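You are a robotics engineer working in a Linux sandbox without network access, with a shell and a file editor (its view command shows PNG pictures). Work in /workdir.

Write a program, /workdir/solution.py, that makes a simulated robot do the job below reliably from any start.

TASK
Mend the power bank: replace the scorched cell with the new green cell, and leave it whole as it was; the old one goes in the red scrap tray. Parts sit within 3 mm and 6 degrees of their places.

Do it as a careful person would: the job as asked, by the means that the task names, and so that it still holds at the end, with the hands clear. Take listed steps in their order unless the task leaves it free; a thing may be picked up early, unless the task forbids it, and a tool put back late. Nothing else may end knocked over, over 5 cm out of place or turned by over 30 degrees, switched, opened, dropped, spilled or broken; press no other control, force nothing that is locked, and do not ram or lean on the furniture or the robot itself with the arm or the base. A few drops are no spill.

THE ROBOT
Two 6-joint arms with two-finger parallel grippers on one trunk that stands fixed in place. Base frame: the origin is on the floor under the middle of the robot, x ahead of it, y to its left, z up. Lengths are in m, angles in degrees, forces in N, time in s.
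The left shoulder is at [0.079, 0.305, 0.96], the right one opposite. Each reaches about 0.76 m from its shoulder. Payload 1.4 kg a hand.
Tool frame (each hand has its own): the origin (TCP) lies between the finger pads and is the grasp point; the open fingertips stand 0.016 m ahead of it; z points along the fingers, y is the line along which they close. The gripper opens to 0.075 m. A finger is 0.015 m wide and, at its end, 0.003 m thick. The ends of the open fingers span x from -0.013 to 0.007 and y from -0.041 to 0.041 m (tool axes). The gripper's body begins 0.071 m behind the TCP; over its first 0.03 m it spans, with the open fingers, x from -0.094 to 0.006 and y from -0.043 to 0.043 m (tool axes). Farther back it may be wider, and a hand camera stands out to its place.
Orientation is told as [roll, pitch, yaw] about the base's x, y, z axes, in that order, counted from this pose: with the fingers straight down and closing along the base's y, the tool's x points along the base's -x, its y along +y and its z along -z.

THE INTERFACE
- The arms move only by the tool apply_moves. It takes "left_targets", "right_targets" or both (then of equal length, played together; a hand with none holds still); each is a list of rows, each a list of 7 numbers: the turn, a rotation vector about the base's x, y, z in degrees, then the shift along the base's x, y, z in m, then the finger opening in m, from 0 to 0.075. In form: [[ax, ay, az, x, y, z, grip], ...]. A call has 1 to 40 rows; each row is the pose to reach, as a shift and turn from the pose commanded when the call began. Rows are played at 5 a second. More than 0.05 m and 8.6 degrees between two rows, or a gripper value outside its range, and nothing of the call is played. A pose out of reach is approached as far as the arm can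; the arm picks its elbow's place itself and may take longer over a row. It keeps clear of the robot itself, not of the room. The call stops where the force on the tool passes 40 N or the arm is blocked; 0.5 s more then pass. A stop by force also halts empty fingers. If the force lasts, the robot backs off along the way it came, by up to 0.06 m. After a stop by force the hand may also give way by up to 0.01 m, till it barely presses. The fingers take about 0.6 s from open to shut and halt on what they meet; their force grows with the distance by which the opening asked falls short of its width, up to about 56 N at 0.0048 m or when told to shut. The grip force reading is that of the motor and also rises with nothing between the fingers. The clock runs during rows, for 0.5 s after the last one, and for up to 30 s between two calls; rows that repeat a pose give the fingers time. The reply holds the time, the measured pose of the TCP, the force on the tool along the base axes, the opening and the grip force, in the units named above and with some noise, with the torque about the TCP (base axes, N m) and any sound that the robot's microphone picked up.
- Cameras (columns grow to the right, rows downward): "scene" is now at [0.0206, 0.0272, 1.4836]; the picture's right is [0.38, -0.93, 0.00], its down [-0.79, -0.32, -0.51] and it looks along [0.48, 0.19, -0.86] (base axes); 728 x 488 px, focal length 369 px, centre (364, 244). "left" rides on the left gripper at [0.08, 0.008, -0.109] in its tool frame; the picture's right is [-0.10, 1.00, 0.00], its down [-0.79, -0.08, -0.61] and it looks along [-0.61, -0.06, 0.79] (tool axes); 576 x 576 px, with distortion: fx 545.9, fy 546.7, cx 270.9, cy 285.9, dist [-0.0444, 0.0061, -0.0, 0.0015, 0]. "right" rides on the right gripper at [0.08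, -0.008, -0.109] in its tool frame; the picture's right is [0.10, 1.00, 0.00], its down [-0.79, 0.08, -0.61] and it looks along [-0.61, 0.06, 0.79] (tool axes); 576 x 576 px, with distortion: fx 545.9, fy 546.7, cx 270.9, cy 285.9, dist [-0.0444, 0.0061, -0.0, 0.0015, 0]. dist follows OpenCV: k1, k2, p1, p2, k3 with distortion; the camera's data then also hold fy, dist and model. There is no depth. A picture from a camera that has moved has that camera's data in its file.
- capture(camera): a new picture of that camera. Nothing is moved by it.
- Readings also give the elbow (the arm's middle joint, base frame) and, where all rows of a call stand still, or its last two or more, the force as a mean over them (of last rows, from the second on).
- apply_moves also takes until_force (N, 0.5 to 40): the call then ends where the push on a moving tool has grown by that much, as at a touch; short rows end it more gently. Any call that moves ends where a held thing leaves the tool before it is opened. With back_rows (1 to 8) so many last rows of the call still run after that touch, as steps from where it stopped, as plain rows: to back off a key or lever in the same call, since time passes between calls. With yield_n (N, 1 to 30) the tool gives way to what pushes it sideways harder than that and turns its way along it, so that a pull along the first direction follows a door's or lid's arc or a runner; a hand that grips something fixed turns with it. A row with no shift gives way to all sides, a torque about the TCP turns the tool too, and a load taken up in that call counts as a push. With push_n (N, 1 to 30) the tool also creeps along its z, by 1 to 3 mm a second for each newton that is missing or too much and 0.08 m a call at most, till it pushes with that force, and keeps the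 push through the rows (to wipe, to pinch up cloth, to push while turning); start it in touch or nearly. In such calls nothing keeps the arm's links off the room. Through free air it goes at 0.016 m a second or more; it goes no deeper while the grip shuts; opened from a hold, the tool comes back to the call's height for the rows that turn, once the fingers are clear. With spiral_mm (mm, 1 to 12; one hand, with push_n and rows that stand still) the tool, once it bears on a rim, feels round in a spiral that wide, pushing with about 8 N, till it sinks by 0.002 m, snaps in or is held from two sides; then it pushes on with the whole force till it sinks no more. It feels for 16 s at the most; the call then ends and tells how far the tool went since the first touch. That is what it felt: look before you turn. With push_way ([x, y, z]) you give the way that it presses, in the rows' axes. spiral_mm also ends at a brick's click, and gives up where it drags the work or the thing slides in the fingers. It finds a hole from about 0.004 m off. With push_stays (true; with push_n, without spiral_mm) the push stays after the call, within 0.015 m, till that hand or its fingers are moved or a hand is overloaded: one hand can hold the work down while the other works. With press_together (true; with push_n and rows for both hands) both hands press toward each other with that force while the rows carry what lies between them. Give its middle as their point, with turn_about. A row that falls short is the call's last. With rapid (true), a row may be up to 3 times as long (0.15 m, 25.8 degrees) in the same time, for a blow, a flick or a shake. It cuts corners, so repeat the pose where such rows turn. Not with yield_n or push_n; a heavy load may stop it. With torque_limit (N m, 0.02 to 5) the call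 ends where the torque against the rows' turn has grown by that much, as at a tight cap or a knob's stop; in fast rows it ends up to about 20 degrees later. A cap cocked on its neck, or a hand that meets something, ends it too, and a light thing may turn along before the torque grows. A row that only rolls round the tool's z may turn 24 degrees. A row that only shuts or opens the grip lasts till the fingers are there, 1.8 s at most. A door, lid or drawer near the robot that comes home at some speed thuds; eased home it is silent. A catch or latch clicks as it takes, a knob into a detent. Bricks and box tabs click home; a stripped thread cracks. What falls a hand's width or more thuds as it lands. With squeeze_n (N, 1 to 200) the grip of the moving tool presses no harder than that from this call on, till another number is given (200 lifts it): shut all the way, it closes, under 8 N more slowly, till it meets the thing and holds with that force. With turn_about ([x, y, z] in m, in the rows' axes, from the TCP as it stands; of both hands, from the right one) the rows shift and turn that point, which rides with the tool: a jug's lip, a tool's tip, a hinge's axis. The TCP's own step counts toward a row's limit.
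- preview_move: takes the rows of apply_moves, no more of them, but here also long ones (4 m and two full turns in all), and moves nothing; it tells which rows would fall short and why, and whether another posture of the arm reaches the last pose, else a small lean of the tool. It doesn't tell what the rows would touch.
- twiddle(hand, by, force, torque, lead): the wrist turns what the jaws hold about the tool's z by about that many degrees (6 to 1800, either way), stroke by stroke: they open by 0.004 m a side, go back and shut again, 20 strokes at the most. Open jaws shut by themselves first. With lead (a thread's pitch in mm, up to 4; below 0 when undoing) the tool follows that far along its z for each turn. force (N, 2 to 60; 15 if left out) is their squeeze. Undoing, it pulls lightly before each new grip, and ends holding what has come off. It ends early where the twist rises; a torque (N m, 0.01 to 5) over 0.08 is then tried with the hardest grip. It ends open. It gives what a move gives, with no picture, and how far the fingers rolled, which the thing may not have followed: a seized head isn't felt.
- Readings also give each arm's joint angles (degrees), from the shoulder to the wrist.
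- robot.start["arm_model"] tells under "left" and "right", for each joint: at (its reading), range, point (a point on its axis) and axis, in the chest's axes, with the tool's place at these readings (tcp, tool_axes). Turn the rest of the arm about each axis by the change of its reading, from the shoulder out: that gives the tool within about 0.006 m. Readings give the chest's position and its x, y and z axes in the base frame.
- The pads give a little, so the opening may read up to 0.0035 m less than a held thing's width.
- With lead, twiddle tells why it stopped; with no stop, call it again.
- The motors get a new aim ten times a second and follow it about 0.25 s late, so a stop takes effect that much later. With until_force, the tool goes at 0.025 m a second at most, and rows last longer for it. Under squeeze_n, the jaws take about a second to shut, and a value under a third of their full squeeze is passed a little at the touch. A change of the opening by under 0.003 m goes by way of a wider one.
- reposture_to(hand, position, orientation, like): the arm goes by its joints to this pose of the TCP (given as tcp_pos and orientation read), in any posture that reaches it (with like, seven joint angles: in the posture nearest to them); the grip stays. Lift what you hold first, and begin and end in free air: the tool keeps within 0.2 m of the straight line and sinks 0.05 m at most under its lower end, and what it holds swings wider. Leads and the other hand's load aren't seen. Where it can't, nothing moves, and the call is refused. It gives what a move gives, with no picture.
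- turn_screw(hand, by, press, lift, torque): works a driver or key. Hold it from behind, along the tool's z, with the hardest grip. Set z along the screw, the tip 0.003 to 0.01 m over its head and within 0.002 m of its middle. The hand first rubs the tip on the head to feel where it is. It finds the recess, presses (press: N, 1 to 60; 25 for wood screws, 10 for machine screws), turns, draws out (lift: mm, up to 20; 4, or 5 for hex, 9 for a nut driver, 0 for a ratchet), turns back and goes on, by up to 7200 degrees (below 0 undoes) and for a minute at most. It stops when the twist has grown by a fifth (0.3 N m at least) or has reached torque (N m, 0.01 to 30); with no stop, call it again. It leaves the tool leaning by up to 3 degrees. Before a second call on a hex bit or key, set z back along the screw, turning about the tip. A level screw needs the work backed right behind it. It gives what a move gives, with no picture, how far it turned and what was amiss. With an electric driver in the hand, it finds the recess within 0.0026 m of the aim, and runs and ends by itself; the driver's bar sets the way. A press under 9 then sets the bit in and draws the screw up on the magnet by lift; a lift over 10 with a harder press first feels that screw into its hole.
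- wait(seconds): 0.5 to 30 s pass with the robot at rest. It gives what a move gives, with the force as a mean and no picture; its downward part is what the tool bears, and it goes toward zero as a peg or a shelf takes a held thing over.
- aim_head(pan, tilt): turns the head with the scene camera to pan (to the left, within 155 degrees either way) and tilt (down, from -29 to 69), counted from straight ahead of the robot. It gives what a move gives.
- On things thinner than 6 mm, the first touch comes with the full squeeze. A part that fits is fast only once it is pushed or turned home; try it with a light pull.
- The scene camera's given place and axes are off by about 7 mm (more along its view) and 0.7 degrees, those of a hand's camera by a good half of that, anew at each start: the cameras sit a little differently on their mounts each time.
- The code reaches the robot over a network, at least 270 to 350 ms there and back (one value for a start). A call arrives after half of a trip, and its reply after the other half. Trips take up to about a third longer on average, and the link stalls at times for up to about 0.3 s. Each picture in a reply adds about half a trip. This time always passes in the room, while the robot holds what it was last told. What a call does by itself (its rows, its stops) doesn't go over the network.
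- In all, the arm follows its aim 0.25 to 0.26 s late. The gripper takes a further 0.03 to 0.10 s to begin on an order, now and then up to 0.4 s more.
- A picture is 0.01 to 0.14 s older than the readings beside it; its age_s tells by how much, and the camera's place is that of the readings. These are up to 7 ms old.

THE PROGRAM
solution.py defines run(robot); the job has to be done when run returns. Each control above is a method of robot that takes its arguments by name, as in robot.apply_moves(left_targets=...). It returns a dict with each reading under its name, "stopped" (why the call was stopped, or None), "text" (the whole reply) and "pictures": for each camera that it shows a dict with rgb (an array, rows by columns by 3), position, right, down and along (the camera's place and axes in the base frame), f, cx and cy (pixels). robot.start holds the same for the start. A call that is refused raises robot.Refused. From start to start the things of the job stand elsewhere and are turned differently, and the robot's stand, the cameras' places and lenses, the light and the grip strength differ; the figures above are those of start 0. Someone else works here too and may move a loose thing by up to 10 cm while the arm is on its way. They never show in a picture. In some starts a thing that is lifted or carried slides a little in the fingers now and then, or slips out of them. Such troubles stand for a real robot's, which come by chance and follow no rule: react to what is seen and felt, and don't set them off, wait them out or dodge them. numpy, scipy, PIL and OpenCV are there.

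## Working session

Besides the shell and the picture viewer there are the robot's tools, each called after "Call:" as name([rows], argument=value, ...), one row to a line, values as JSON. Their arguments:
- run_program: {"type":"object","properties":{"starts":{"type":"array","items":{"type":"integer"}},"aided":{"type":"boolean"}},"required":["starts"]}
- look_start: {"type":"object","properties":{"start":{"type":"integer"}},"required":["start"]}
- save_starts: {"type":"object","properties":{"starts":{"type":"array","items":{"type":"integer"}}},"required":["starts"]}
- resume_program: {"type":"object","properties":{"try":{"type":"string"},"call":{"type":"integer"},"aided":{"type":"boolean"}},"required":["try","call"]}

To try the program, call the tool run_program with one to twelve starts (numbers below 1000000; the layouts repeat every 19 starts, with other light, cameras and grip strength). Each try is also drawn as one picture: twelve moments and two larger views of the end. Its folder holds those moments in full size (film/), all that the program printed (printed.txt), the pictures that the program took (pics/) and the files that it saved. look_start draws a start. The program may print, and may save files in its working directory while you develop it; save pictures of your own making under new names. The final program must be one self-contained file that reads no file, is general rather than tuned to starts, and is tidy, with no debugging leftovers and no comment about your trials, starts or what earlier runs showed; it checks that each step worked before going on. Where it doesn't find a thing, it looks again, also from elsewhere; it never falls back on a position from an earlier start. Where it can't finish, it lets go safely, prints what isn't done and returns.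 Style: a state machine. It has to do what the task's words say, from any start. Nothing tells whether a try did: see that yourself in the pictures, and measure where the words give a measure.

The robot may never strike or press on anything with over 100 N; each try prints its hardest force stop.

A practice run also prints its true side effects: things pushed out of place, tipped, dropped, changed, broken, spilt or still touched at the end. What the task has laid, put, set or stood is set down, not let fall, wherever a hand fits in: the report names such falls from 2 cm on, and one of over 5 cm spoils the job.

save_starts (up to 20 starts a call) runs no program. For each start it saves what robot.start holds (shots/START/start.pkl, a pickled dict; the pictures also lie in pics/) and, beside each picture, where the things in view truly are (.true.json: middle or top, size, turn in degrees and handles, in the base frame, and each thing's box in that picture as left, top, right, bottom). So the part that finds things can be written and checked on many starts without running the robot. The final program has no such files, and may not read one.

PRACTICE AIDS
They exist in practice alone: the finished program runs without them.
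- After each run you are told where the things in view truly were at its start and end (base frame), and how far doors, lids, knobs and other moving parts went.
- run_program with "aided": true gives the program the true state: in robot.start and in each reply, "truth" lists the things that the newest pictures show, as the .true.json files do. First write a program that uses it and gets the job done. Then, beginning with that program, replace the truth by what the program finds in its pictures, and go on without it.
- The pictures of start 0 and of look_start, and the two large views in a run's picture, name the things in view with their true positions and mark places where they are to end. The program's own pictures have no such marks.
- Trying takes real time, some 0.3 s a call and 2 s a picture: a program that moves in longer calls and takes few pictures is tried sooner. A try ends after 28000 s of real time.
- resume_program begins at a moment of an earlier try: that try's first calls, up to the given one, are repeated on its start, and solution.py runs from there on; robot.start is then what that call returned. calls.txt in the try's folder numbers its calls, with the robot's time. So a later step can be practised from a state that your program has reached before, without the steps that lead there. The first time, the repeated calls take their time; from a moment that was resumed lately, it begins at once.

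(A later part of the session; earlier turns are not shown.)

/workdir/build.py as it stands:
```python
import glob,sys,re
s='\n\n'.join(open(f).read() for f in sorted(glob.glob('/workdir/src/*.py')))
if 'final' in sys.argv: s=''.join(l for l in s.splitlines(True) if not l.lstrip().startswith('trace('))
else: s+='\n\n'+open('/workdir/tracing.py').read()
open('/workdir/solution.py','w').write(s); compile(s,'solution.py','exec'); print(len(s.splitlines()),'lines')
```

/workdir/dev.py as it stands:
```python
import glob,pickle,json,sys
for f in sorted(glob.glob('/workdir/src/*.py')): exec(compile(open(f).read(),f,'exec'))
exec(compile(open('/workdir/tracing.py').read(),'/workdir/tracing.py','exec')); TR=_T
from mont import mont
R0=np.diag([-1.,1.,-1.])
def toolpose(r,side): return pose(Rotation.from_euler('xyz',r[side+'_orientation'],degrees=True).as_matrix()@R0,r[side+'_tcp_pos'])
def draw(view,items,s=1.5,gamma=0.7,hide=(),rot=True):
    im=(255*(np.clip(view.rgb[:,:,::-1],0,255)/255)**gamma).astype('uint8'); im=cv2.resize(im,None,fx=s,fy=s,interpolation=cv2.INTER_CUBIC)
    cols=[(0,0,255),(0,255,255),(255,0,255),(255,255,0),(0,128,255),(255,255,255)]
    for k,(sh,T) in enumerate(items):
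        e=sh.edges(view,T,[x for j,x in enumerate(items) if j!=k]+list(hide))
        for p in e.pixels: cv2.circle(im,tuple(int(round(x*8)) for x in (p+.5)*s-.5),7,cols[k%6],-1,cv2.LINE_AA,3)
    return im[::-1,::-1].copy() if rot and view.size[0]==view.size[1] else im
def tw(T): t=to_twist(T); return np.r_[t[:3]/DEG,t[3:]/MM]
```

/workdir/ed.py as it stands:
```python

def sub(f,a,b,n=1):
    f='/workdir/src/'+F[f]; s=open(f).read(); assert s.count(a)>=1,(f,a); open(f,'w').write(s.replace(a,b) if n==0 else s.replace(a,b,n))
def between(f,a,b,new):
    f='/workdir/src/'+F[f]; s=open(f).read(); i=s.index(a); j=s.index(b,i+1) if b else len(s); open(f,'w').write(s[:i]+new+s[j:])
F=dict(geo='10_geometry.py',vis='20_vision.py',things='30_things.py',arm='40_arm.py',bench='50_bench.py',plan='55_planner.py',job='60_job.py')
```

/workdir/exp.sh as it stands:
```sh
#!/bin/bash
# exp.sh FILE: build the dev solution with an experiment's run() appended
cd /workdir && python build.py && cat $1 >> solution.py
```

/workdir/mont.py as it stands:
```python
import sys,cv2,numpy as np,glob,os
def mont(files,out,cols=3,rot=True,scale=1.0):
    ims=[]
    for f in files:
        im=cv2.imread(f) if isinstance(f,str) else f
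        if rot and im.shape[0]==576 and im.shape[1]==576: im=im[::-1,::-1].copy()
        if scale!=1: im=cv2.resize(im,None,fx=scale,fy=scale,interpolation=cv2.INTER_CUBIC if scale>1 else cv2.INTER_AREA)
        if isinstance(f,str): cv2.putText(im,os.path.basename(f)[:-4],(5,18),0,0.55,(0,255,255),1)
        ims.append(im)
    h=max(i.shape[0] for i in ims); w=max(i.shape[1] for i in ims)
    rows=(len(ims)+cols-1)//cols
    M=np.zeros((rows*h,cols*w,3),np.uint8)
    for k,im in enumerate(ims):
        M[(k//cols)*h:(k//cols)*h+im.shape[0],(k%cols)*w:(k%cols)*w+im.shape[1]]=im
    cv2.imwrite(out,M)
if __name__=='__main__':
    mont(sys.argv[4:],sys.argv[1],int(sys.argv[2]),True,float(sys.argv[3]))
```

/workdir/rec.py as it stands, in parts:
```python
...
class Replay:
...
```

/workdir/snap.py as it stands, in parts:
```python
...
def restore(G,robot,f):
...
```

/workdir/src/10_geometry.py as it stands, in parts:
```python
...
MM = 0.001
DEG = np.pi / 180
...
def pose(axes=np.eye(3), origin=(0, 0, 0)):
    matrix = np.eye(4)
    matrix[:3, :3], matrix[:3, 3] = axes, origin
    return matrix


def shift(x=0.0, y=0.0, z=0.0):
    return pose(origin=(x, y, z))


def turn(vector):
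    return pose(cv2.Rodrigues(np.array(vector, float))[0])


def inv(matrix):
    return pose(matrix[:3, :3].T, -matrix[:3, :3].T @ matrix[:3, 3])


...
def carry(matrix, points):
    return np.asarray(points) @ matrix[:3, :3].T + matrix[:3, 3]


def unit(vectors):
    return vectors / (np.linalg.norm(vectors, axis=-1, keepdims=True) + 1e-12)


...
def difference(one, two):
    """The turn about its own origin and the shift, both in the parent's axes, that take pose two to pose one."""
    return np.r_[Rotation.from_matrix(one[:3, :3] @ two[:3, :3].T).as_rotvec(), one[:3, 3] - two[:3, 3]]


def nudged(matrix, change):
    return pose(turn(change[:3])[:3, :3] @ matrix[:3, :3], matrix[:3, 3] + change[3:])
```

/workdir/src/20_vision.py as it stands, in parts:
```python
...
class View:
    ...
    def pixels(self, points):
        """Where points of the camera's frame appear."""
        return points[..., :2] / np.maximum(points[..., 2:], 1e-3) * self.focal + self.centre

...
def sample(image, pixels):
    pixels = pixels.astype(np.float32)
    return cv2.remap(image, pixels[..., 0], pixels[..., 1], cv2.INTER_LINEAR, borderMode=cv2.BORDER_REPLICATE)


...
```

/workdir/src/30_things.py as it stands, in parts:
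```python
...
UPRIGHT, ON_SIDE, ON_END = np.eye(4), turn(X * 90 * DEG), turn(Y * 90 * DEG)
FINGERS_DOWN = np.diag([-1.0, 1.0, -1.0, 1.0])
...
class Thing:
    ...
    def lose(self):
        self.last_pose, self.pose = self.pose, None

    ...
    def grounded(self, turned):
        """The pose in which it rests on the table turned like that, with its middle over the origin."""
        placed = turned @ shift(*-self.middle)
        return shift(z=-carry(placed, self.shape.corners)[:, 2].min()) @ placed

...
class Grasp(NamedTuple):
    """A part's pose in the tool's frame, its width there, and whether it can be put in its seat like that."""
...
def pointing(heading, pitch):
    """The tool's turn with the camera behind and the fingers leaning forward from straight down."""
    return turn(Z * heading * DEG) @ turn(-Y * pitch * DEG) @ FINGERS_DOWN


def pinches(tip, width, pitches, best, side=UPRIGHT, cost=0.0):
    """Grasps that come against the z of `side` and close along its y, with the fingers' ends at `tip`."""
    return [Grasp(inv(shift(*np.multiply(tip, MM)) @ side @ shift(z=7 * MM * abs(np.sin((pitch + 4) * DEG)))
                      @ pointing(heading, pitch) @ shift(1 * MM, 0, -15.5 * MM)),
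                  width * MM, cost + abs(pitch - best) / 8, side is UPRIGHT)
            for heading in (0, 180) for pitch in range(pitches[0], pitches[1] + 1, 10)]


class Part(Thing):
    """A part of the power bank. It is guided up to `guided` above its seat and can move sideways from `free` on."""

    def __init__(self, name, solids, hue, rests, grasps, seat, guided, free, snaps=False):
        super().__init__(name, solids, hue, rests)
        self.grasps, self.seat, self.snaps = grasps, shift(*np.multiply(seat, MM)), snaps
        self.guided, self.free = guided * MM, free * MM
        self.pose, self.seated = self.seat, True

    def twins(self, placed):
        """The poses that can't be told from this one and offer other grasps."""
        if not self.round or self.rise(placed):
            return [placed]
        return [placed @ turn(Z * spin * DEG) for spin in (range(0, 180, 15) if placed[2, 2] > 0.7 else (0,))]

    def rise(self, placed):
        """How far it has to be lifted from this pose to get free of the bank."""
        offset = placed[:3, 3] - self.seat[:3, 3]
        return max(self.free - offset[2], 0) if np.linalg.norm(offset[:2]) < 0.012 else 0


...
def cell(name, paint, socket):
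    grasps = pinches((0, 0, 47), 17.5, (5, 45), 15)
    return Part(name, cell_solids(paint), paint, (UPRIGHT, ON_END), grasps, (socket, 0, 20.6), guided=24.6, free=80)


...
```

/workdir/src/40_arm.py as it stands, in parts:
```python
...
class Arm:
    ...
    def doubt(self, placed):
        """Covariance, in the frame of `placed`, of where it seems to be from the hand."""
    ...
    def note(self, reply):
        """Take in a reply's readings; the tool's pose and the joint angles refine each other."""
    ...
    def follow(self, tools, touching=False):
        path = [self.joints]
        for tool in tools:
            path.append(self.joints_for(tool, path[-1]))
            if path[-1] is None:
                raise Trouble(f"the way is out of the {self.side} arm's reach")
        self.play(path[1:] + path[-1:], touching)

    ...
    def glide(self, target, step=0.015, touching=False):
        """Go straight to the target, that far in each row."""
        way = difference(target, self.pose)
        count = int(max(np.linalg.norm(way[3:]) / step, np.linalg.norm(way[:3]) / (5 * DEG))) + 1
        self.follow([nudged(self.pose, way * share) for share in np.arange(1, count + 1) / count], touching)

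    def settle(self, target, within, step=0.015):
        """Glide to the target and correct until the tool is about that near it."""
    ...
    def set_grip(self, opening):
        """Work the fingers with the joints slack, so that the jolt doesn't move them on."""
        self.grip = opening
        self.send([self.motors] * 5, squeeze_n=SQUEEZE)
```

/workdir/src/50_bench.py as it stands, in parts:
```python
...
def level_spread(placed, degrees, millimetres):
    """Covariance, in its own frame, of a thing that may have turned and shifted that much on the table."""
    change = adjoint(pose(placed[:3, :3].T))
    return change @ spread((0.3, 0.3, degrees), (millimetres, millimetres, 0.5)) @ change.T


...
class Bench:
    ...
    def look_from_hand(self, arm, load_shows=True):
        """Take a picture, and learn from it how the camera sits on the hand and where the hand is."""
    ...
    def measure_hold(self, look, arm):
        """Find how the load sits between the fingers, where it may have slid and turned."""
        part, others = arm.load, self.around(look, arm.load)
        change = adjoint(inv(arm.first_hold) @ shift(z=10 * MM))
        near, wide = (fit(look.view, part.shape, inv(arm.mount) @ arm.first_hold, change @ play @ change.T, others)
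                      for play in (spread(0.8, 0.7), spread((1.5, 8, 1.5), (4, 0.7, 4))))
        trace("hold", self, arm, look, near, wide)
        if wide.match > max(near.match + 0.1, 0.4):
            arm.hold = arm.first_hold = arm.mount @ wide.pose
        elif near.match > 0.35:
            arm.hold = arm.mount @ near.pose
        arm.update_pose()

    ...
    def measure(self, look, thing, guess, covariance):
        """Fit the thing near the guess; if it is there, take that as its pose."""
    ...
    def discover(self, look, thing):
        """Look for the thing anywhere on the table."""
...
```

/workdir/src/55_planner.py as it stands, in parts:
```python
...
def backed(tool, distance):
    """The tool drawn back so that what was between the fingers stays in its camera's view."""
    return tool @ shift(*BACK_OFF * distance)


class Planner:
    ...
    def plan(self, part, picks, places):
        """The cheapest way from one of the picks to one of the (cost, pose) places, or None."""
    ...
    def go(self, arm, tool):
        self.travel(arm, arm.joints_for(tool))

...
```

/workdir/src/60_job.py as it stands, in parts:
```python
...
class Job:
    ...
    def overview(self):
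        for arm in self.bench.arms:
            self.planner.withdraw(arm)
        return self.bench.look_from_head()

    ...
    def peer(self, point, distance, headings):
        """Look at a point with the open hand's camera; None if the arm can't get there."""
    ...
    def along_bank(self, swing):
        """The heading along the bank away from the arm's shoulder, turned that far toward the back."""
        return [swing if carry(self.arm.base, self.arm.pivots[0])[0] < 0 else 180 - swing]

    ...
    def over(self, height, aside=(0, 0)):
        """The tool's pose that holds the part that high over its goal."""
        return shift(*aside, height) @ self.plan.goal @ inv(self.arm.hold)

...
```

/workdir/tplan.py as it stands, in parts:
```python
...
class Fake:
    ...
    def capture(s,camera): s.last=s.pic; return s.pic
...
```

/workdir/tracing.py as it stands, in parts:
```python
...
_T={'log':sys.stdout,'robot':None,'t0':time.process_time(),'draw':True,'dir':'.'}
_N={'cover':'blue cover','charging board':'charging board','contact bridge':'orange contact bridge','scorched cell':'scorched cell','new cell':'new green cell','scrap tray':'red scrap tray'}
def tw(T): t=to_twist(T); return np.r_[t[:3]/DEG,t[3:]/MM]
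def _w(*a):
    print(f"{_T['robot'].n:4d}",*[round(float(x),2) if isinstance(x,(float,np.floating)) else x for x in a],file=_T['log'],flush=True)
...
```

View /workdir/v/m.png

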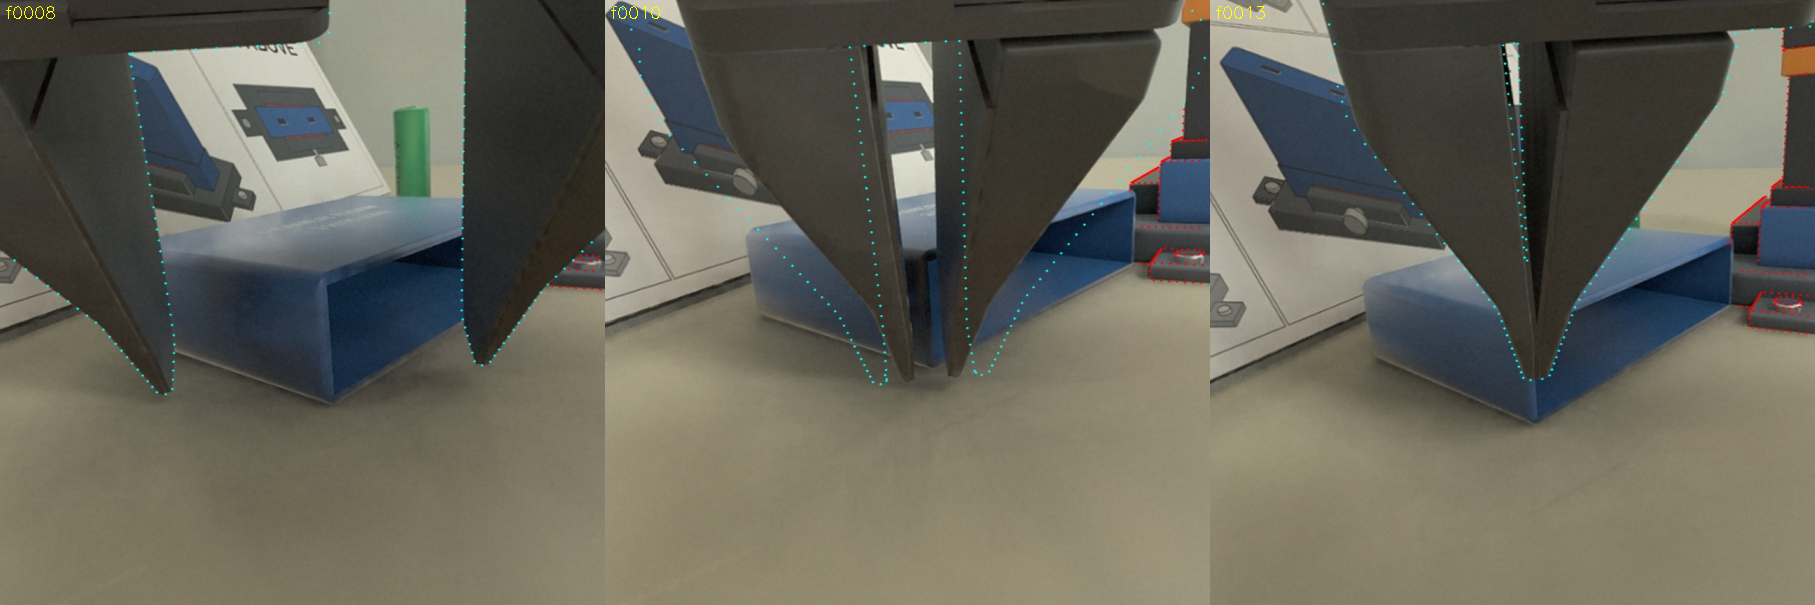

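```bash
cd /workdir && cat > e2.py <<'EOF'

def run(robot):
    import snap
    robot=Rec(robot); _T['robot']=robot; _T['log']=open('log.txt','w')
    j=snap.restore(globals(),robot,'/workdir/runs/011_start49/snap30.pkl'); b=j.bench; a=j.arm; c=b.cover
    def upd(tag):
        robot.capture(camera='left'); t=robot.truth['blue cover']; B=shift(.431,.247,.73)@turn(Z*-45*DEG); p=carry(inv(B),t['centre'])
        c.pose=shift(*p[:2])@c.grounded(turn(Z*(t['yaw']+45)*DEG)@turn(X*-90*DEG)); print(tag,p/MM,t['yaw']+45,t['tilt'],'tool',tw(a.pose@FINGERS_DOWN),'gap',a.gap)
    upd('start')
    for x,tw_ in ((0,0),(-.045,30)):
        yaw=np.degrees(np.arctan2(c.pose[1,0],c.pose[0,0])); p=carry(c.pose,(x,0,.039)); p[2]=.0297
        T=shift(*p)@pointing(yaw,5)@shift(0,0,-.0165); a.grip=.066
        j.planner.go(a,shift(z=.03)@T); a.settle(shift(z=.004)@T,.001); T=shift(z=-.009)@T; a.glide(T,.003,True); upd('pressed')
        if not tw_: a.glide(shift(-.03,-.02)@T,.003,True)
        else:
            a.follow([nudged(T,np.r_[0,0,k*DEG,0,0,0]) for k in range(3,31,3)],True)
        upd('dragged'); a.glide(shift(z=.05)@a.pose)
    corner=carry(c.pose,(-.0577,0,0)); inward=c.pose[:3,:3]@unit(np.array([1,0,1.])); h=np.degrees(np.arctan2(inward[1],inward[0]))
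    tip=corner+inward*.004; tip[2]=.021
    T=shift(*tip)@pointing(h,5)@shift(.001,0,-.0155)
    try:
        a.grip=.07; j.planner.go(a,backed(T,.04)); a.settle(T,.001,.008); a.set_grip(0); a.note(robot.wait(seconds=3)); upd('pinch')
        a.glide(shift(z=.02)@a.pose,.004); upd('lift')
    except Trouble as e: print(e)
EOF
./exp.sh e2.py
```

```text
1518 lines
```

Call:
resume_program(try="011_start49", call=30, aided=true)

```text
start 49: the program ran to its end; ended at 123 s after 25 calls; force stops 0; side effects: none; picture: runs/014_start49/film.png
truly, at the start (base frame, m): new green cell middle [0.489, 0.32, 0.763], turned -81.0 degrees; blue cover middle [0.431, 0.247, 0.807], turned -45.0 degrees; red scrap tray top [0.353, 0.195, 0.734], turned -60.0 degrees; red scrap tray middle [0.353, 0.195, 0.742], turned -60.0 degrees; power bank leaflet middle [0.556, 0.483, 0.863], turned -43.0 degrees; white cell holder middle [0.509, 0.071, 0.739], turned -45.0 degrees; small monitor middle [0.219, 0.693, 0.775], turned -45.0 degrees; silver lens adapter middle [0.064, 0.594, 0.742], turned -45.0 degrees; wooden monitor holder middle [0.219, 0.693, 0.739], turned -45.0 degrees; red column knob middle [0.124, 0.654, 0.739], turned -45.0 degrees
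truly, at the end (base frame, m): green cell middle [0.409, 0.27, 0.783], turned -45.0 degrees; green cell middle [0.424, 0.255, 0.783], turned -45.0 degrees; new green cell middle [0.489, 0.32, 0.763], turned -81.0 degrees; green cell middle [0.454, 0.225, 0.783], turned -45.0 degrees; orange contact bridge middle [0.431, 0.247, 0.82], turned -45.0 degrees; charging board middle [0.431, 0.247, 0.834], turned -45.0 degrees; blue cover middle [0.391, 0.391, 0.745], turned -57.0 degrees; scorched cell middle [0.439, 0.24, 0.783], turned -45.0 degrees; red scrap tray top [0.353, 0.195, 0.734], turned -60.0 degrees; red scrap tray middle [0.353, 0.195, 0.742], turned -60.0 degrees; power bank leaflet middle [0.556, 0.483, 0.863], turned -43.0 degrees; small monitor middle [0.219, 0.693, 0.775], turned -45.0 degrees; wooden monitor holder middle [0.219, 0.693, 0.739], turned -45.0 degrees; red column knob middle [0.124, 0.654, 0.739], turned -45.0 degrees; silver lens adapter middle [0.064, 0.594, 0.742], turned -45.0 degrees; blue camera middle [0.067, 0.711, 0.75], turned -45.0 degrees
start [-138.59   65.05   15.  ] -11.0 90 tool [   3.86  -14.7    30.08 -186.28   15.42  125.05] gap 0.075
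pressed [-138.59   65.05   15.  ] -11.0 90 tool [  -0.45   -4.87  -11.01 -140.1    65.61   46.64] gap 0.0661
dragged [-146.37   62.93   15.  ] -12.0 90 tool [   3.25   -7.64  -11.41 -153.81   61.61   49.17] gap 0.0661
pressed [-146.37   62.93   15.  ] -12.0 90 tool [  -0.26   -4.76  -11.74 -192.22   73.71   46.84] gap 0.0661
dragged [-145.66   66.47   15.  ] -9.0 90 tool [   1.75   -1.81   17.76 -203.9    74.16   47.11] gap 0.0661
pinch [-130.11   73.54   15.  ] -12.0 90 tool [   1.64   -4.64   35.99 -207.71   38.01   36.63] gap 0.0006
lift [-130.11   73.54   15.  ] -12.0 90 tool [   1.71   -4.73   35.97 -208.26   36.72   56.71] gap 0.0006
```

```bash
cd /workdir && export OMP_NUM_THREADS=1 OPENBLAS_NUM_THREADS=1 && python - <<'EOF'
from dev import *; from rec import *; import snap,dev
r=Replay('runs/013_start49/rec.pkl'); j=snap.restore(vars(dev),r,'runs/011_start49/snap30.pkl'); b=j.bench; c=b.cover
c.pose=shift(-.1386,.065)@c.grounded(turn(Z*-11*DEG)@turn(X*-90*DEG))
look=b.look_from_hand(j.arm); b.measure(look,c,c.pose,level_spread(c.pose,2,2))
def rect(f): 
    u,v=np.meshgrid(np.arange(-65,65,.2),np.arange(85,-5,-.2)); P=np.dstack(f(u,v))*MM
    return np.uint8(255*(sample(look.view.rgb,look.view.pixels(carry(inv(look.camera)@c.pose,P)))/255)**.7)[...,::-1].copy()
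mont([rect(lambda u,v:(u,0*u-14.85,v)),rect(lambda u,v:(u,40-v,0*u))],'v/m.png',2)
EOF
```

```text
(no output)
```

View /workdir/v/m.png

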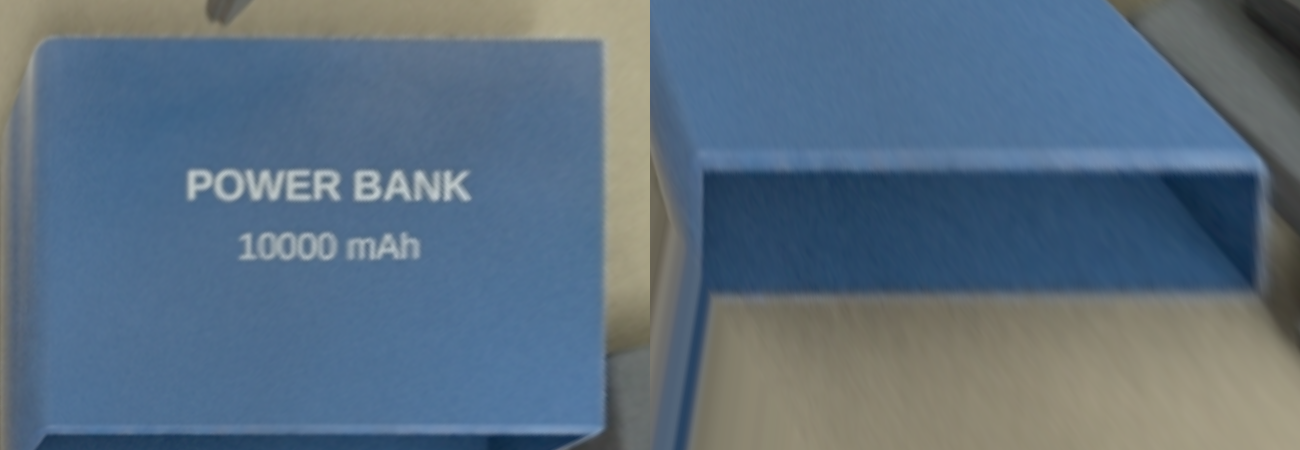

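```bash
cd /workdir && cat > e3.py <<'EOF'

class DropJob(Job):
    def line_up(self): 
        self.plan=self.plan._replace(goal=shift(0,-.06,.1)); return self.carry_over()
    def keep(self,look,cam):
        import pickle
        b=self.bench; a=self.arm
        self.data.append(dict(n=self.robot.n,name=self.part.name,cam=cam,camera=look.camera,mount=a.mount,gap=a.gap,doubt=look.doubt(np.eye(4)),bare=b.bare,heights=b.heights,last=self.part.last_pose,
            things={k:getattr(b,k).pose for k in('plate','tray','cover','board','bridge','old','new')},cells=[c.seat for c in b.cells],true=self.truth()))
        pickle.dump(self.data,open('drops.pkl','wb'))
    def truth(self):
        c=[t for t in self.robot.start['truth'] if t['name']=='blue cover'][0]; t=self.robot.truth[_N[self.part.name]]
        return carry(inv(shift(*c['centre'][:2],.73)@turn(Z*c['yaw']*DEG)),t['centre']),t['yaw']-c['yaw'],t['tilt']
    def carry_over(self):
        a,b,p,g=self.arm,self.bench,self.part,self.rng
        way=difference(self.over(.03),a.pose); s=g.uniform(.45,1); way*=s
        if way[5]<0: way[5]*=g.uniform(0,.8)
        else: way[5]/=s
        way[:2]+=g.normal(0,7,2)*DEG
        try: self.planner.go(a,nudged(a.pose,way))
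        except Trouble: way[:2]=0; self.planner.go(a,nudged(a.pose,way))
        at=carry(p.pose,p.middle); p.lose(); a.load=None; a.set_grip(.06)
        self.keep(self.overview(),'scene'); c,yaw,tilt=self.truth()
        _w('DROP',p.name,(at/MM).round(),'->',(c/MM).round(),yaw,tilt)
        for h in (self.along_bank(30),self.along_bank(-30 if g.random()<.5 else 120)):
            try: look=self.peer(np.r_[c[:2],.02],.1,h)
            except Trouble: continue
            if look: self.keep(look,a.side)
        c,yaw,tilt=self.truth(); _w('DROP   later',(c/MM).round(),yaw,tilt)
        if not(look and b.discover(look,p)) or np.linalg.norm(carry(p.pose,p.middle)-c)>.01: p.pose=shift(*c)@turn(Z*yaw*DEG)@turn(X*tilt*DEG)@shift(*-p.middle)
        self.steps.pop(0); return self.next_step
def run(robot):
    robot=Rec(robot); _T['robot']=robot; _T['log']=open('log.txt','w')
    j=DropJob(robot); j.data=[]; j.rng=np.random.default_rng(int(robot.start['pictures']['scene']['rgb'].sum())); j.steps=j.steps[:5]; j.report=lambda:None; j.run()
EOF
python - <<'EOF'
from ed import *
sub('things','''    grasps = pinches((0, 0, 47), 17.5, (5, 45), 15)
''','''    grasps = [grasp for pitch in (5, 15, 25, 35)
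              for grasp in pinches((0, 0, 46 + pitch / 15), 17.5, (pitch, pitch), 15, ahead=pitch / 10 - 1.5)]
''')
sub('things','side=UPRIGHT, cost=0.0):','side=UPRIGHT, cost=0.0, ahead=0.0):')
between('things','    return [Grasp(inv(shift(*np.multiply(tip','class Part(','''    def tool(heading, pitch):
        lean = shift(ahead * MM, 0, 7 * MM * abs(np.sin((pitch + 4) * DEG))) @ pointing(0, pitch)
        return shift(*np.multiply(tip, MM)) @ side @ turn(Z * heading * DEG) @ lean @ shift(1 * MM, 0, -15.5 * MM)

    return [Grasp(inv(tool(heading, pitch)), width * MM, cost + abs(pitch - best) / 8, side is UPRIGHT)
            for heading in (0, 180) for pitch in range(pitches[0], pitches[1] + 1, 10)]


''')
sub('bench','''        if wide.match > max(near.match + 0.1, 0.4):''','''        outlines = [look.view.pixels(carry(found.pose, part.shape.corners)) for found in (near, wide)]
        slid = max(np.ptp(bound(outlines, axis=1), axis=0).max() for bound in (np.min, np.max)) > 5
        if slid and wide.match > max(near.match + 0.08, 0.4):''')
EOF
./exp.sh e3.py
```

```text
1523 lines
```

Call:
run_program(starts=[57,58,59,60,62,65,69,71,72], aided=true)

```text
start 57: the program crashed; ended at 235 s after 98 calls; force stops 0; side effects: pb worn was dropped, not set down; picture: runs/015_start57/film.png
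truly, at the start (base frame, m): new green cell middle [0.456, 0.149, 0.763], turned -107.0 degrees; blue cover middle [0.467, 0.283, 0.807], turned -45.0 degrees; red scrap tray top [0.269, 0.368, 0.734], turned -45.0 degrees; red scrap tray middle [0.269, 0.368, 0.742], turned -45.0 degrees; power bank leaflet middle [0.614, 0.469, 0.863], turned -50.0 degrees; silver lens adapter middle [0.099, 0.629, 0.742], turned -45.0 degrees; red column knob middle [0.159, 0.689, 0.739], turned -45.0 degrees; white cell holder middle [0.544, 0.106, 0.739], turned -45.0 degrees
truly, at the end (base frame, m): green cell middle [0.444, 0.305, 0.783], turned -45.0 degrees; green cell middle [0.459, 0.29, 0.783], turned -45.0 degrees; new green cell middle [0.456, 0.149, 0.763], turned -107.0 degrees; green cell middle [0.489, 0.261, 0.783], turned -45.0 degrees; orange contact bridge middle [0.414, 0.101, 0.734], turned -34.0 degrees; charging board middle [0.419, 0.402, 0.738], turned -49.0 degrees; blue cover middle [0.351, 0.23, 0.745], turned -37.0 degrees; scorched cell middle [0.366, 0.429, 0.739], turned 171.0 degrees; red scrap tray top [0.269, 0.368, 0.734], turned -45.0 degrees; red scrap tray middle [0.269, 0.368, 0.742], turned -45.0 degrees; power bank leaflet middle [0.614, 0.469, 0.863], turned -50.0 degrees; white cell holder middle [0.544, 0.106, 0.739], turned -45.0 degrees; silver lens adapter middle [0.099, 0.629, 0.742], turned -45.0 degrees; wooden monitor holder middle [0.255, 0.728, 0.739], turned -45.0 degrees; red column knob middle [0.159, 0.689, 0.739], turned -45.0 degrees; zoom lens middle [0.042, 0.686, 0.776], turned -45.0 degrees
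Traceback (most recent call last):
  File "solution.py", line 1557, in run
    j=DropJob(robot); j.data=[]; j.rng=np.random.default_rng(int(robot.start['pictures']['scene']['rgb'].sum())); j.steps=j.steps[:5]; j.report=lambda:None; j.run()
                                                                                                                                                             ~~~~~^^
  File "solution.py", line 1156, in run
    state = state()
  File "solution.py", line 1553, in carry_over
    if not(look and b.discover(look,p)) or np.linalg.norm(carry(p.pose,p.middle)-c)>.01: p.pose=shift(*c)@turn(Z*yaw*DEG)@turn(X*tilt*DEG)@shift(*-p.middle)
                    ~~~~~~~~~~^^^^^^^^
  File "solution.py", line 920, in discover
    places = [placed for _, placed in spot(look.view, look.camera, thing, self.around(look, thing))
                                      ~~~~^^^^^^^^^^^^^^^^^^^^^^^^^^^^^^^^^^^^^^^^^^^^^^^^^^^^^^^^^
  File "solution.py", line 502, in spot
    hue = view.like[..., thing.hue] > 0.4
          ~~~~~~~~~^^^^^^^^^^^^^^^^
IndexError: index 4 is out of bounds for axis 2 with size 4

start 58: the program crashed; ended at 245 s after 99 calls; force stops 0; side effects: pb worn was dropped, not set down; picture: runs/015_start58/film.png
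truly, at the start (base frame, m): new green cell middle [0.495, 0.121, 0.763], turned 28.0 degrees; blue cover middle [0.48, -0.03, 0.807], turned -90.0 degrees; red scrap tray top [0.354, -0.076, 0.734], turned 15.0 degrees; red scrap tray middle [0.354, -0.076, 0.742], turned 15.0 degrees; white cell holder middle [0.41, -0.21, 0.739], turned -90.0 degrees
truly, at the end (base frame, m): green cell middle [0.48, 0.002, 0.783], turned -90.0 degrees; green cell middle [0.48, -0.019, 0.783], turned -90.0 degrees; new green cell middle [0.495, 0.121, 0.763], turned 28.0 degrees; green cell middle [0.48, -0.061, 0.783], turned -90.0 degrees; orange contact bridge middle [0.304, 0.048, 0.734], turned -121.0 degrees; charging board middle [0.507, -0.204, 0.738], turned -90.0 degrees; blue cover middle [0.395, 0.116, 0.745], turned -98.0 degrees; scorched cell middle [0.328, -0.08, 0.743], turned -174.0 degrees; red scrap tray top [0.354, -0.078, 0.734], turned 16.0 degrees; red scrap tray middle [0.354, -0.078, 0.742], turned 16.0 degrees; white cell holder middle [0.41, -0.21, 0.739], turned -90.0 degrees; silver lens adapter middle [0.465, 0.475, 0.742], turned -90.0 degrees; zoom lens middle [0.465, 0.555, 0.776], turned -90.0 degrees; red column knob middle [0.55, 0.475, 0.739], turned -90.0 degrees; blue camera middle [0.55, 0.555, 0.75], turned -90.0 degrees; small monitor middle [0.645, 0.435, 0.775], turned -90.0 degrees
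Traceback (most recent call last):
  File "solution.py", line 1557, in run
    j=DropJob(robot); j.data=[]; j.rng=np.random.default_rng(int(robot.start['pictures']['scene']['rgb'].sum())); j.steps=j.steps[:5]; j.report=lambda:None; j.run()
                                                                                                                                                             ~~~~~^^
  File "solution.py", line 1156, in run
    state = state()
  File "solution.py", line 1553, in carry_over
    if not(look and b.discover(look,p)) or np.linalg.norm(carry(p.pose,p.middle)-c)>.01: p.pose=shift(*c)@turn(Z*yaw*DEG)@turn(X*tilt*DEG)@shift(*-p.middle)
                    ~~~~~~~~~~^^^^^^^^
  File "solution.py", line 920, in discover
    places = [placed for _, placed in spot(look.view, look.camera, thing, self.around(look, thing))
                                      ~~~~^^^^^^^^^^^^^^^^^^^^^^^^^^^^^^^^^^^^^^^^^^^^^^^^^^^^^^^^^
  File "solution.py", line 502, in spot
    hue = view.like[..., thing.hue] > 0.4
          ~~~~~~~~~^^^^^^^^^^^^^^^^
IndexError: index 4 is out of bounds for axis 2 with size 4

start 59: the program crashed; ended at 242 s after 101 calls; force stops 0; side effects: pb worn was dropped, not set down; picture: runs/015_start59/film.png
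truly, at the start (base frame, m): new green cell middle [0.457, 0.403, 0.763], turned 137.0 degrees; blue cover middle [0.431, 0.247, 0.807], turned -45.0 degrees; red scrap tray top [0.233, 0.332, 0.734], turned -45.0 degrees; red scrap tray middle [0.233, 0.332, 0.742], turned -45.0 degrees; power bank leaflet middle [0.584, 0.496, 0.863], turned -53.0 degrees; silver lens adapter middle [0.064, 0.594, 0.742], turned -45.0 degrees; red column knob middle [0.124, 0.654, 0.739], turned -45.0 degrees; zoom lens middle [0.007, 0.651, 0.776], turned -45.0 degrees; white cell holder middle [0.509, 0.071, 0.739], turned -45.0 degrees
truly, at the end (base frame, m): green cell middle [0.409, 0.27, 0.783], turned -45.0 degrees; green cell middle [0.424, 0.255, 0.783], turned -45.0 degrees; green cell middle [0.454, 0.225, 0.783], turned -45.0 degrees; orange contact bridge middle [0.344, 0.391, 0.734], turned -65.0 degrees; charging board middle [0.311, 0.19, 0.738], turned -87.0 degrees; blue cover middle [0.429, 0.134, 0.745], turned -17.0 degrees; scorched cell middle [0.285, 0.279, 0.739], turned -55.0 degrees; red scrap tray top [0.233, 0.332, 0.734], turned -45.0 degrees; red scrap tray middle [0.233, 0.332, 0.742], turned -45.0 degrees; white cell holder middle [0.509, 0.071, 0.739], turned -45.0 degrees; power bank leaflet middle [0.584, 0.496, 0.863], turned -53.0 degrees; silver lens adapter middle [0.064, 0.594, 0.742], turned -45.0 degrees
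Traceback (most recent call last):
  File "solution.py", line 1557, in run
    j=DropJob(robot); j.data=[]; j.rng=np.random.default_rng(int(robot.start['pictures']['scene']['rgb'].sum())); j.steps=j.steps[:5]; j.report=lambda:None; j.run()
                                                                                                                                                             ~~~~~^^
  File "solution.py", line 1156, in run
    state = state()
  File "solution.py", line 1553, in carry_over
    if not(look and b.discover(look,p)) or np.linalg.norm(carry(p.pose,p.middle)-c)>.01: p.pose=shift(*c)@turn(Z*yaw*DEG)@turn(X*tilt*DEG)@shift(*-p.middle)
                    ~~~~~~~~~~^^^^^^^^
  File "solution.py", line 920, in discover
    places = [placed for _, placed in spot(look.view, look.camera, thing, self.around(look, thing))
                                      ~~~~^^^^^^^^^^^^^^^^^^^^^^^^^^^^^^^^^^^^^^^^^^^^^^^^^^^^^^^^^
  File "solution.py", line 502, in spot
    hue = view.like[..., thing.hue] > 0.4
          ~~~~~~~~~^^^^^^^^^^^^^^^^
IndexError: index 4 is out of bounds for axis 2 with size 4

start 60: the program crashed; ended at 262 s after 100 calls; force stops 0; side effects: pb worn was dropped, not set down; picture: runs/015_start60/film.png
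truly, at the start (base frame, m): new green cell middle [0.29, -0.147, 0.763], turned 127.0 degrees; blue cover middle [0.48, -0.03, 0.807], turned -90.0 degrees; red scrap tray top [0.4, 0.17, 0.734], turned -90.0 degrees; white cell holder middle [0.41, -0.21, 0.739], turned -90.0 degrees; red scrap tray middle [0.4, 0.17, 0.742], turned -90.0 degrees; power bank leaflet middle [0.693, -0.106, 0.863], turned -70.0 degrees
truly, at the end (base frame, m): green cell middle [0.48, 0.002, 0.783], turned -90.0 degrees; green cell middle [0.48, -0.019, 0.783], turned -90.0 degrees; new green cell middle [0.29, -0.147, 0.763], turned 127.0 degrees; orange contact bridge middle [0.296, 0.066, 0.734], turned -90.0 degrees; charging board middle [0.505, -0.177, 0.738], turned -71.0 degrees; blue cover middle [0.365, -0.063, 0.769], turned -73.0 degrees; scorched cell middle [0.426, 0.08, 0.739], turned -179.0 degrees; red scrap tray top [0.4, 0.17, 0.734], turned -90.0 degrees; red scrap tray middle [0.4, 0.17, 0.742], turned -90.0 degrees; white cell holder middle [0.41, -0.21, 0.739], turned -90.0 degrees; silver lens adapter middle [0.465, 0.475, 0.742], turned -90.0 degrees; zoom lens middle [0.465, 0.555, 0.776], turned -90.0 degrees; power bank leaflet middle [0.693, -0.106, 0.863], turned -70.0 degrees; red column knob middle [0.55, 0.475, 0.739], turned -90.0 degrees; small monitor middle [0.645, 0.435, 0.775], turned -90.0 degrees; wooden monitor holder middle [0.645, 0.435, 0.739], turned -90.0 degrees
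Traceback (most recent call last):
  File "solution.py", line 1557, in run
    j=DropJob(robot); j.data=[]; j.rng=np.random.default_rng(int(robot.start['pictures']['scene']['rgb'].sum())); j.steps=j.steps[:5]; j.report=lambda:None; j.run()
                                                                                                                                                             ~~~~~^^
  File "solution.py", line 1156, in run
    state = state()
  File "solution.py", line 1553, in carry_over
    if not(look and b.discover(look,p)) or np.linalg.norm(carry(p.pose,p.middle)-c)>.01: p.pose=shift(*c)@turn(Z*yaw*DEG)@turn(X*tilt*DEG)@shift(*-p.middle)
                    ~~~~~~~~~~^^^^^^^^
  File "solution.py", line 920, in discover
    places = [placed for _, placed in spot(look.view, look.camera, thing, self.around(look, thing))
                                      ~~~~^^^^^^^^^^^^^^^^^^^^^^^^^^^^^^^^^^^^^^^^^^^^^^^^^^^^^^^^^
  File "solution.py", line 502, in spot
    hue = view.like[..., thing.hue] > 0.4
          ~~~~~~~~~^^^^^^^^^^^^^^^^
IndexError: index 4 is out of bounds for axis 2 with size 4

start 62: the program crashed; ended at 286 s after 119 calls; force stops 0; side effects: pb worn was dropped, not set down; picture: runs/015_start62/film.png
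truly, at the start (base frame, m): new green cell middle [0.48, -0.171, 0.763], turned -26.0 degrees; blue cover middle [0.48, -0.03, 0.807], turned -90.0 degrees; red scrap tray top [0.4, 0.17, 0.734], turned -90.0 degrees; white cell holder middle [0.41, -0.21, 0.739], turned -90.0 degrees; red scrap tray middle [0.4, 0.17, 0.742], turned -90.0 degrees; power bank leaflet middle [0.66, -0.032, 0.863], turned -84.0 degrees
truly, at the end (base frame, m): green cell middle [0.48, -0.019, 0.783], turned -90.0 degrees; new green cell middle [0.48, -0.171, 0.763], turned -26.0 degrees; green cell middle [0.48, -0.061, 0.783], turned -90.0 degrees; orange contact bridge middle [0.332, 0.037, 0.734], turned -90.0 degrees; charging board middle [0.393, 0.008, 0.738], turned -101.0 degrees; blue cover middle [0.326, -0.092, 0.745], turned -68.0 degrees; scorched cell middle [0.445, 0.09, 0.739], turned -117.0 degrees; red scrap tray top [0.4, 0.17, 0.734], turned -90.0 degrees; red scrap tray middle [0.4, 0.17, 0.742], turned -90.0 degrees; power bank leaflet middle [0.66, -0.032, 0.863], turned -84.0 degrees; white cell holder middle [0.41, -0.21, 0.739], turned -90.0 degrees; silver lens adapter middle [0.465, 0.475, 0.742], turned -90.0 degrees; zoom lens middle [0.465, 0.555, 0.776], turned -90.0 degrees; red column knob middle [0.55, 0.475, 0.739], turned -90.0 degrees; small monitor middle [0.645, 0.435, 0.775], turned -90.0 degrees; blue camera middle [0.55, 0.555, 0.75], turned -90.0 degrees
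approach: something holds the right arm back
grasp: the fingers did not close well on the contact bridge
Traceback (most recent call last):
  File "solution.py", line 1557, in run
    j=DropJob(robot); j.data=[]; j.rng=np.random.default_rng(int(robot.start['pictures']['scene']['rgb'].sum())); j.steps=j.steps[:5]; j.report=lambda:None; j.run()
                                                                                                                                                             ~~~~~^^
  File "solution.py", line 1156, in run
    state = state()
  File "solution.py", line 1553, in carry_over
    if not(look and b.discover(look,p)) or np.linalg.norm(carry(p.pose,p.middle)-c)>.01: p.pose=shift(*c)@turn(Z*yaw*DEG)@turn(X*tilt*DEG)@shift(*-p.middle)
                    ~~~~~~~~~~^^^^^^^^
  File "solution.py", line 920, in discover
    places = [placed for _, placed in spot(look.view, look.camera, thing, self.around(look, thing))
                                      ~~~~^^^^^^^^^^^^^^^^^^^^^^^^^^^^^^^^^^^^^^^^^^^^^^^^^^^^^^^^^
  File "solution.py", line 502, in spot
    hue = view.like[..., thing.hue] > 0.4
          ~~~~~~~~~^^^^^^^^^^^^^^^^
IndexError: index 4 is out of bounds for axis 2 with size 4

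start 65: the program crashed; ended at 230 s after 93 calls; force stops 0; side effects: pb worn was dropped, not set down; picture: runs/015_start65/film.png
truly, at the start (base frame, m): new green cell middle [0.582, 0.304, 0.763], turned 3.0 degrees; blue cover middle [0.431, 0.389, 0.807], turned -45.0 degrees; red scrap tray top [0.233, 0.474, 0.734], turned -45.0 degrees; red scrap tray middle [0.233, 0.474, 0.742], turned -45.0 degrees; zoom lens middle [0.007, 0.792, 0.776], turned -45.0 degrees
truly, at the end (base frame, m): green cell middle [0.409, 0.411, 0.783], turned -45.0 degrees; green cell middle [0.424, 0.396, 0.783], turned -45.0 degrees; new green cell middle [0.582, 0.304, 0.763], turned 3.0 degrees; green cell middle [0.454, 0.367, 0.783], turned -45.0 degrees; orange contact bridge middle [0.412, 0.505, 0.734], turned -50.0 degrees; charging board middle [0.334, 0.335, 0.738], turned -71.0 degrees; blue cover middle [0.416, 0.275, 0.753], turned -79.0 degrees; scorched cell middle [0.289, 0.419, 0.739], turned 113.0 degrees; red scrap tray top [0.233, 0.474, 0.734], turned -45.0 degrees; red scrap tray middle [0.233, 0.474, 0.742], turned -45.0 degrees; white cell holder middle [0.509, 0.212, 0.739], turned -45.0 degrees; silver lens adapter middle [0.064, 0.735, 0.742], turned -45.0 degrees; red column knob middle [0.124, 0.795, 0.739], turned -45.0 degrees; power bank leaflet middle [0.667, 0.548, 0.863], turned -55.0 degrees; zoom lens middle [0.007, 0.792, 0.776], turned -45.0 degrees
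Traceback (most recent call last):
  File "solution.py", line 1557, in run
    j=DropJob(robot); j.data=[]; j.rng=np.random.default_rng(int(robot.start['pictures']['scene']['rgb'].sum())); j.steps=j.steps[:5]; j.report=lambda:None; j.run()
                                                                                                                                                             ~~~~~^^
  File "solution.py", line 1156, in run
    state = state()
  File "solution.py", line 1553, in carry_over
    if not(look and b.discover(look,p)) or np.linalg.norm(carry(p.pose,p.middle)-c)>.01: p.pose=shift(*c)@turn(Z*yaw*DEG)@turn(X*tilt*DEG)@shift(*-p.middle)
                    ~~~~~~~~~~^^^^^^^^
  File "solution.py", line 920, in discover
    places = [placed for _, placed in spot(look.view, look.camera, thing, self.around(look, thing))
                                      ~~~~^^^^^^^^^^^^^^^^^^^^^^^^^^^^^^^^^^^^^^^^^^^^^^^^^^^^^^^^^
  File "solution.py", line 502, in spot
    hue = view.like[..., thing.hue] > 0.4
          ~~~~~~~~~^^^^^^^^^^^^^^^^
IndexError: index 4 is out of bounds for axis 2 with size 4

start 69: the program crashed; ended at 240 s after 93 calls; force stops 0; side effects: pb worn was dropped, not set down; picture: runs/015_start69/film.png
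truly, at the start (base frame, m): new green cell middle [0.578, 0.287, 0.763], turned 108.0 degrees; blue cover middle [0.431, 0.318, 0.807], turned -45.0 degrees; red scrap tray top [0.233, 0.403, 0.734], turned -45.0 degrees; red scrap tray middle [0.233, 0.403, 0.742], turned -45.0 degrees; white cell holder middle [0.509, 0.141, 0.739], turned -45.0 degrees; power bank leaflet middle [0.626, 0.455, 0.863], turned -41.0 degrees
truly, at the end (base frame, m): green cell middle [0.409, 0.34, 0.783], turned -45.0 degrees; green cell middle [0.424, 0.326, 0.783], turned -45.0 degrees; new green cell middle [0.578, 0.287, 0.763], turned 108.0 degrees; green cell middle [0.454, 0.296, 0.783], turned -45.0 degrees; orange contact bridge middle [0.35, 0.454, 0.734], turned -70.0 degrees; charging board middle [0.393, 0.18, 0.738], turned -45.0 degrees; blue cover middle [0.316, 0.287, 0.745], turned -49.0 degrees; scorched cell middle [0.326, 0.357, 0.739], turned 32.0 degrees; red scrap tray top [0.233, 0.403, 0.734], turned -45.0 degrees; red scrap tray middle [0.233, 0.403, 0.742], turned -45.0 degrees; power bank leaflet middle [0.626, 0.455, 0.863], turned -41.0 degrees; white cell holder middle [0.509, 0.141, 0.739], turned -45.0 degrees; silver lens adapter middle [0.064, 0.665, 0.742], turned -45.0 degrees; wooden monitor holder middle [0.219, 0.764, 0.739], turned -45.0 degrees; red column knob middle [0.124, 0.725, 0.739], turned -45.0 degrees; zoom lens middle [0.007, 0.721, 0.776], turned -45.0 degrees
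Traceback (most recent call last):
  File "solution.py", line 1557, in run
    j=DropJob(robot); j.data=[]; j.rng=np.random.default_rng(int(robot.start['pictures']['scene']['rgb'].sum())); j.steps=j.steps[:5]; j.report=lambda:None; j.run()
                                                                                                                                                             ~~~~~^^
  File "solution.py", line 1156, in run
    state = state()
  File "solution.py", line 1553, in carry_over
    if not(look and b.discover(look,p)) or np.linalg.norm(carry(p.pose,p.middle)-c)>.01: p.pose=shift(*c)@turn(Z*yaw*DEG)@turn(X*tilt*DEG)@shift(*-p.middle)
                    ~~~~~~~~~~^^^^^^^^
  File "solution.py", line 920, in discover
    places = [placed for _, placed in spot(look.view, look.camera, thing, self.around(look, thing))
                                      ~~~~^^^^^^^^^^^^^^^^^^^^^^^^^^^^^^^^^^^^^^^^^^^^^^^^^^^^^^^^^
  File "solution.py", line 502, in spot
    hue = view.like[..., thing.hue] > 0.4
          ~~~~~~~~~^^^^^^^^^^^^^^^^
IndexError: index 4 is out of bounds for axis 2 with size 4

start 71: the program crashed; ended at 258 s after 98 calls; force stops 0; side effects: none; picture: runs/015_start71/film.png
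truly, at the start (base frame, m): new green cell middle [0.278, -0.134, 0.763], turned 117.0 degrees; blue cover middle [0.48, -0.03, 0.807], turned -90.0 degrees; red scrap tray top [0.4, 0.17, 0.734], turned -90.0 degrees; white cell holder middle [0.41, -0.21, 0.739], turned -90.0 degrees; red scrap tray middle [0.4, 0.17, 0.742], turned -90.0 degrees
truly, at the end (base frame, m): green cell middle [0.48, 0.001, 0.783], turned -88.0 degrees; green cell middle [0.48, -0.019, 0.783], turned -90.0 degrees; new green cell middle [0.278, -0.134, 0.763], turned 117.0 degrees; blue cover middle [0.376, -0.04, 0.745], turned -67.0 degrees; scorched cell middle [0.419, 0.131, 0.767], turned -105.0 degrees; red scrap tray top [0.4, 0.17, 0.734], turned -90.0 degrees; red scrap tray middle [0.4, 0.17, 0.742], turned -90.0 degrees; power bank leaflet middle [0.737, -0.065, 0.863], turned -81.0 degrees; silver lens adapter middle [0.465, 0.475, 0.742], turned -90.0 degrees; zoom lens middle [0.465, 0.555, 0.776], turned -90.0 degrees; red column knob middle [0.55, 0.475, 0.739], turned -90.0 degrees; small monitor middle [0.645, 0.435, 0.775], turned -90.0 degrees; wooden monitor holder middle [0.645, 0.435, 0.739], turned -90.0 degrees; blue camera middle [0.55, 0.555, 0.75], turned -90.0 degrees
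Traceback (most recent call last):
  File "solution.py", line 1557, in run
    j=DropJob(robot); j.data=[]; j.rng=np.random.default_rng(int(robot.start['pictures']['scene']['rgb'].sum())); j.steps=j.steps[:5]; j.report=lambda:None; j.run()
                                                                                                                                                             ~~~~~^^
  File "solution.py", line 1156, in run
    state = state()
  File "solution.py", line 1553, in carry_over
    if not(look and b.discover(look,p)) or np.linalg.norm(carry(p.pose,p.middle)-c)>.01: p.pose=shift(*c)@turn(Z*yaw*DEG)@turn(X*tilt*DEG)@shift(*-p.middle)
                    ~~~~~~~~~~^^^^^^^^
  File "solution.py", line 920, in discover
    places = [placed for _, placed in spot(look.view, look.camera, thing, self.around(look, thing))
                                      ~~~~^^^^^^^^^^^^^^^^^^^^^^^^^^^^^^^^^^^^^^^^^^^^^^^^^^^^^^^^^
  File "solution.py", line 502, in spot
    hue = view.like[..., thing.hue] > 0.4
          ~~~~~~~~~^^^^^^^^^^^^^^^^
IndexError: index 4 is out of bounds for axis 2 with size 4

start 72: the program crashed; ended at 255 s after 98 calls; force stops 0; side effects: pb worn was dropped, not set down; picture: runs/015_start72/film.png
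truly, at the start (base frame, m): new green cell middle [0.449, -0.176, 0.763], turned 121.0 degrees; blue cover middle [0.53, -0.18, 0.807], turned -90.0 degrees; red scrap tray top [0.45, 0.02, 0.734], turned -90.0 degrees; red scrap tray middle [0.45, 0.02, 0.742], turned -90.0 degrees; white cell holder middle [0.46, -0.36, 0.739], turned -90.0 degrees; silver lens adapter middle [0.515, 0.325, 0.742], turned -90.0 degrees
truly, at the end (base frame, m): new green cell middle [0.449, -0.176, 0.763], turned 121.0 degrees; orange contact bridge middle [0.406, -0.326, 0.734], turned -101.0 degrees; charging board middle [0.548, -0.34, 0.738], turned -90.0 degrees; blue cover middle [0.359, -0.2, 0.745], turned -134.0 degrees; scorched cell middle [0.563, 0.08, 0.739], turned 73.0 degrees; red scrap tray top [0.45, 0.02, 0.734], turned -90.0 degrees; red scrap tray middle [0.45, 0.02, 0.742], turned -90.0 degrees; silver lens adapter middle [0.515, 0.325, 0.742], turned -90.0 degrees; red column knob middle [0.6, 0.325, 0.739], turned -90.0 degrees; small monitor middle [0.695, 0.285, 0.775], turned -90.0 degrees; wooden monitor holder middle [0.695, 0.285, 0.739], turned -90.0 degrees; zoom lens middle [0.515, 0.405, 0.776], turned -90.0 degrees; blue camera middle [0.6, 0.405, 0.75], turned -90.0 degrees; power bank leaflet middle [0.812, -0.164, 0.863], turned -81.0 degrees; white cell holder middle [0.46, -0.36, 0.739], turned -90.0 degrees; focus arm middle [0.556, 0.51, 0.744], turned -90.0 degrees
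Traceback (most recent call last):
  File "solution.py", line 1557, in run
    j=DropJob(robot); j.data=[]; j.rng=np.random.default_rng(int(robot.start['pictures']['scene']['rgb'].sum())); j.steps=j.steps[:5]; j.report=lambda:None; j.run()
                                                                                                                                                             ~~~~~^^
  File "solution.py", line 1156, in run
    state = state()
  File "solution.py", line 1553, in carry_over
    if not(look and b.discover(look,p)) or np.linalg.norm(carry(p.pose,p.middle)-c)>.01: p.pose=shift(*c)@turn(Z*yaw*DEG)@turn(X*tilt*DEG)@shift(*-p.middle)
                    ~~~~~~~~~~^^^^^^^^
  File "solution.py", line 920, in discover
    places = [placed for _, placed in spot(look.view, look.camera, thing, self.around(look, thing))
                                      ~~~~^^^^^^^^^^^^^^^^^^^^^^^^^^^^^^^^^^^^^^^^^^^^^^^^^^^^^^^^^
  File "solution.py", line 502, in spot
    hue = view.like[..., thing.hue] > 0.4
          ~~~~~~~~~^^^^^^^^^^^^^^^^
IndexError: index 4 is out of bounds for axis 2 with size 4
```

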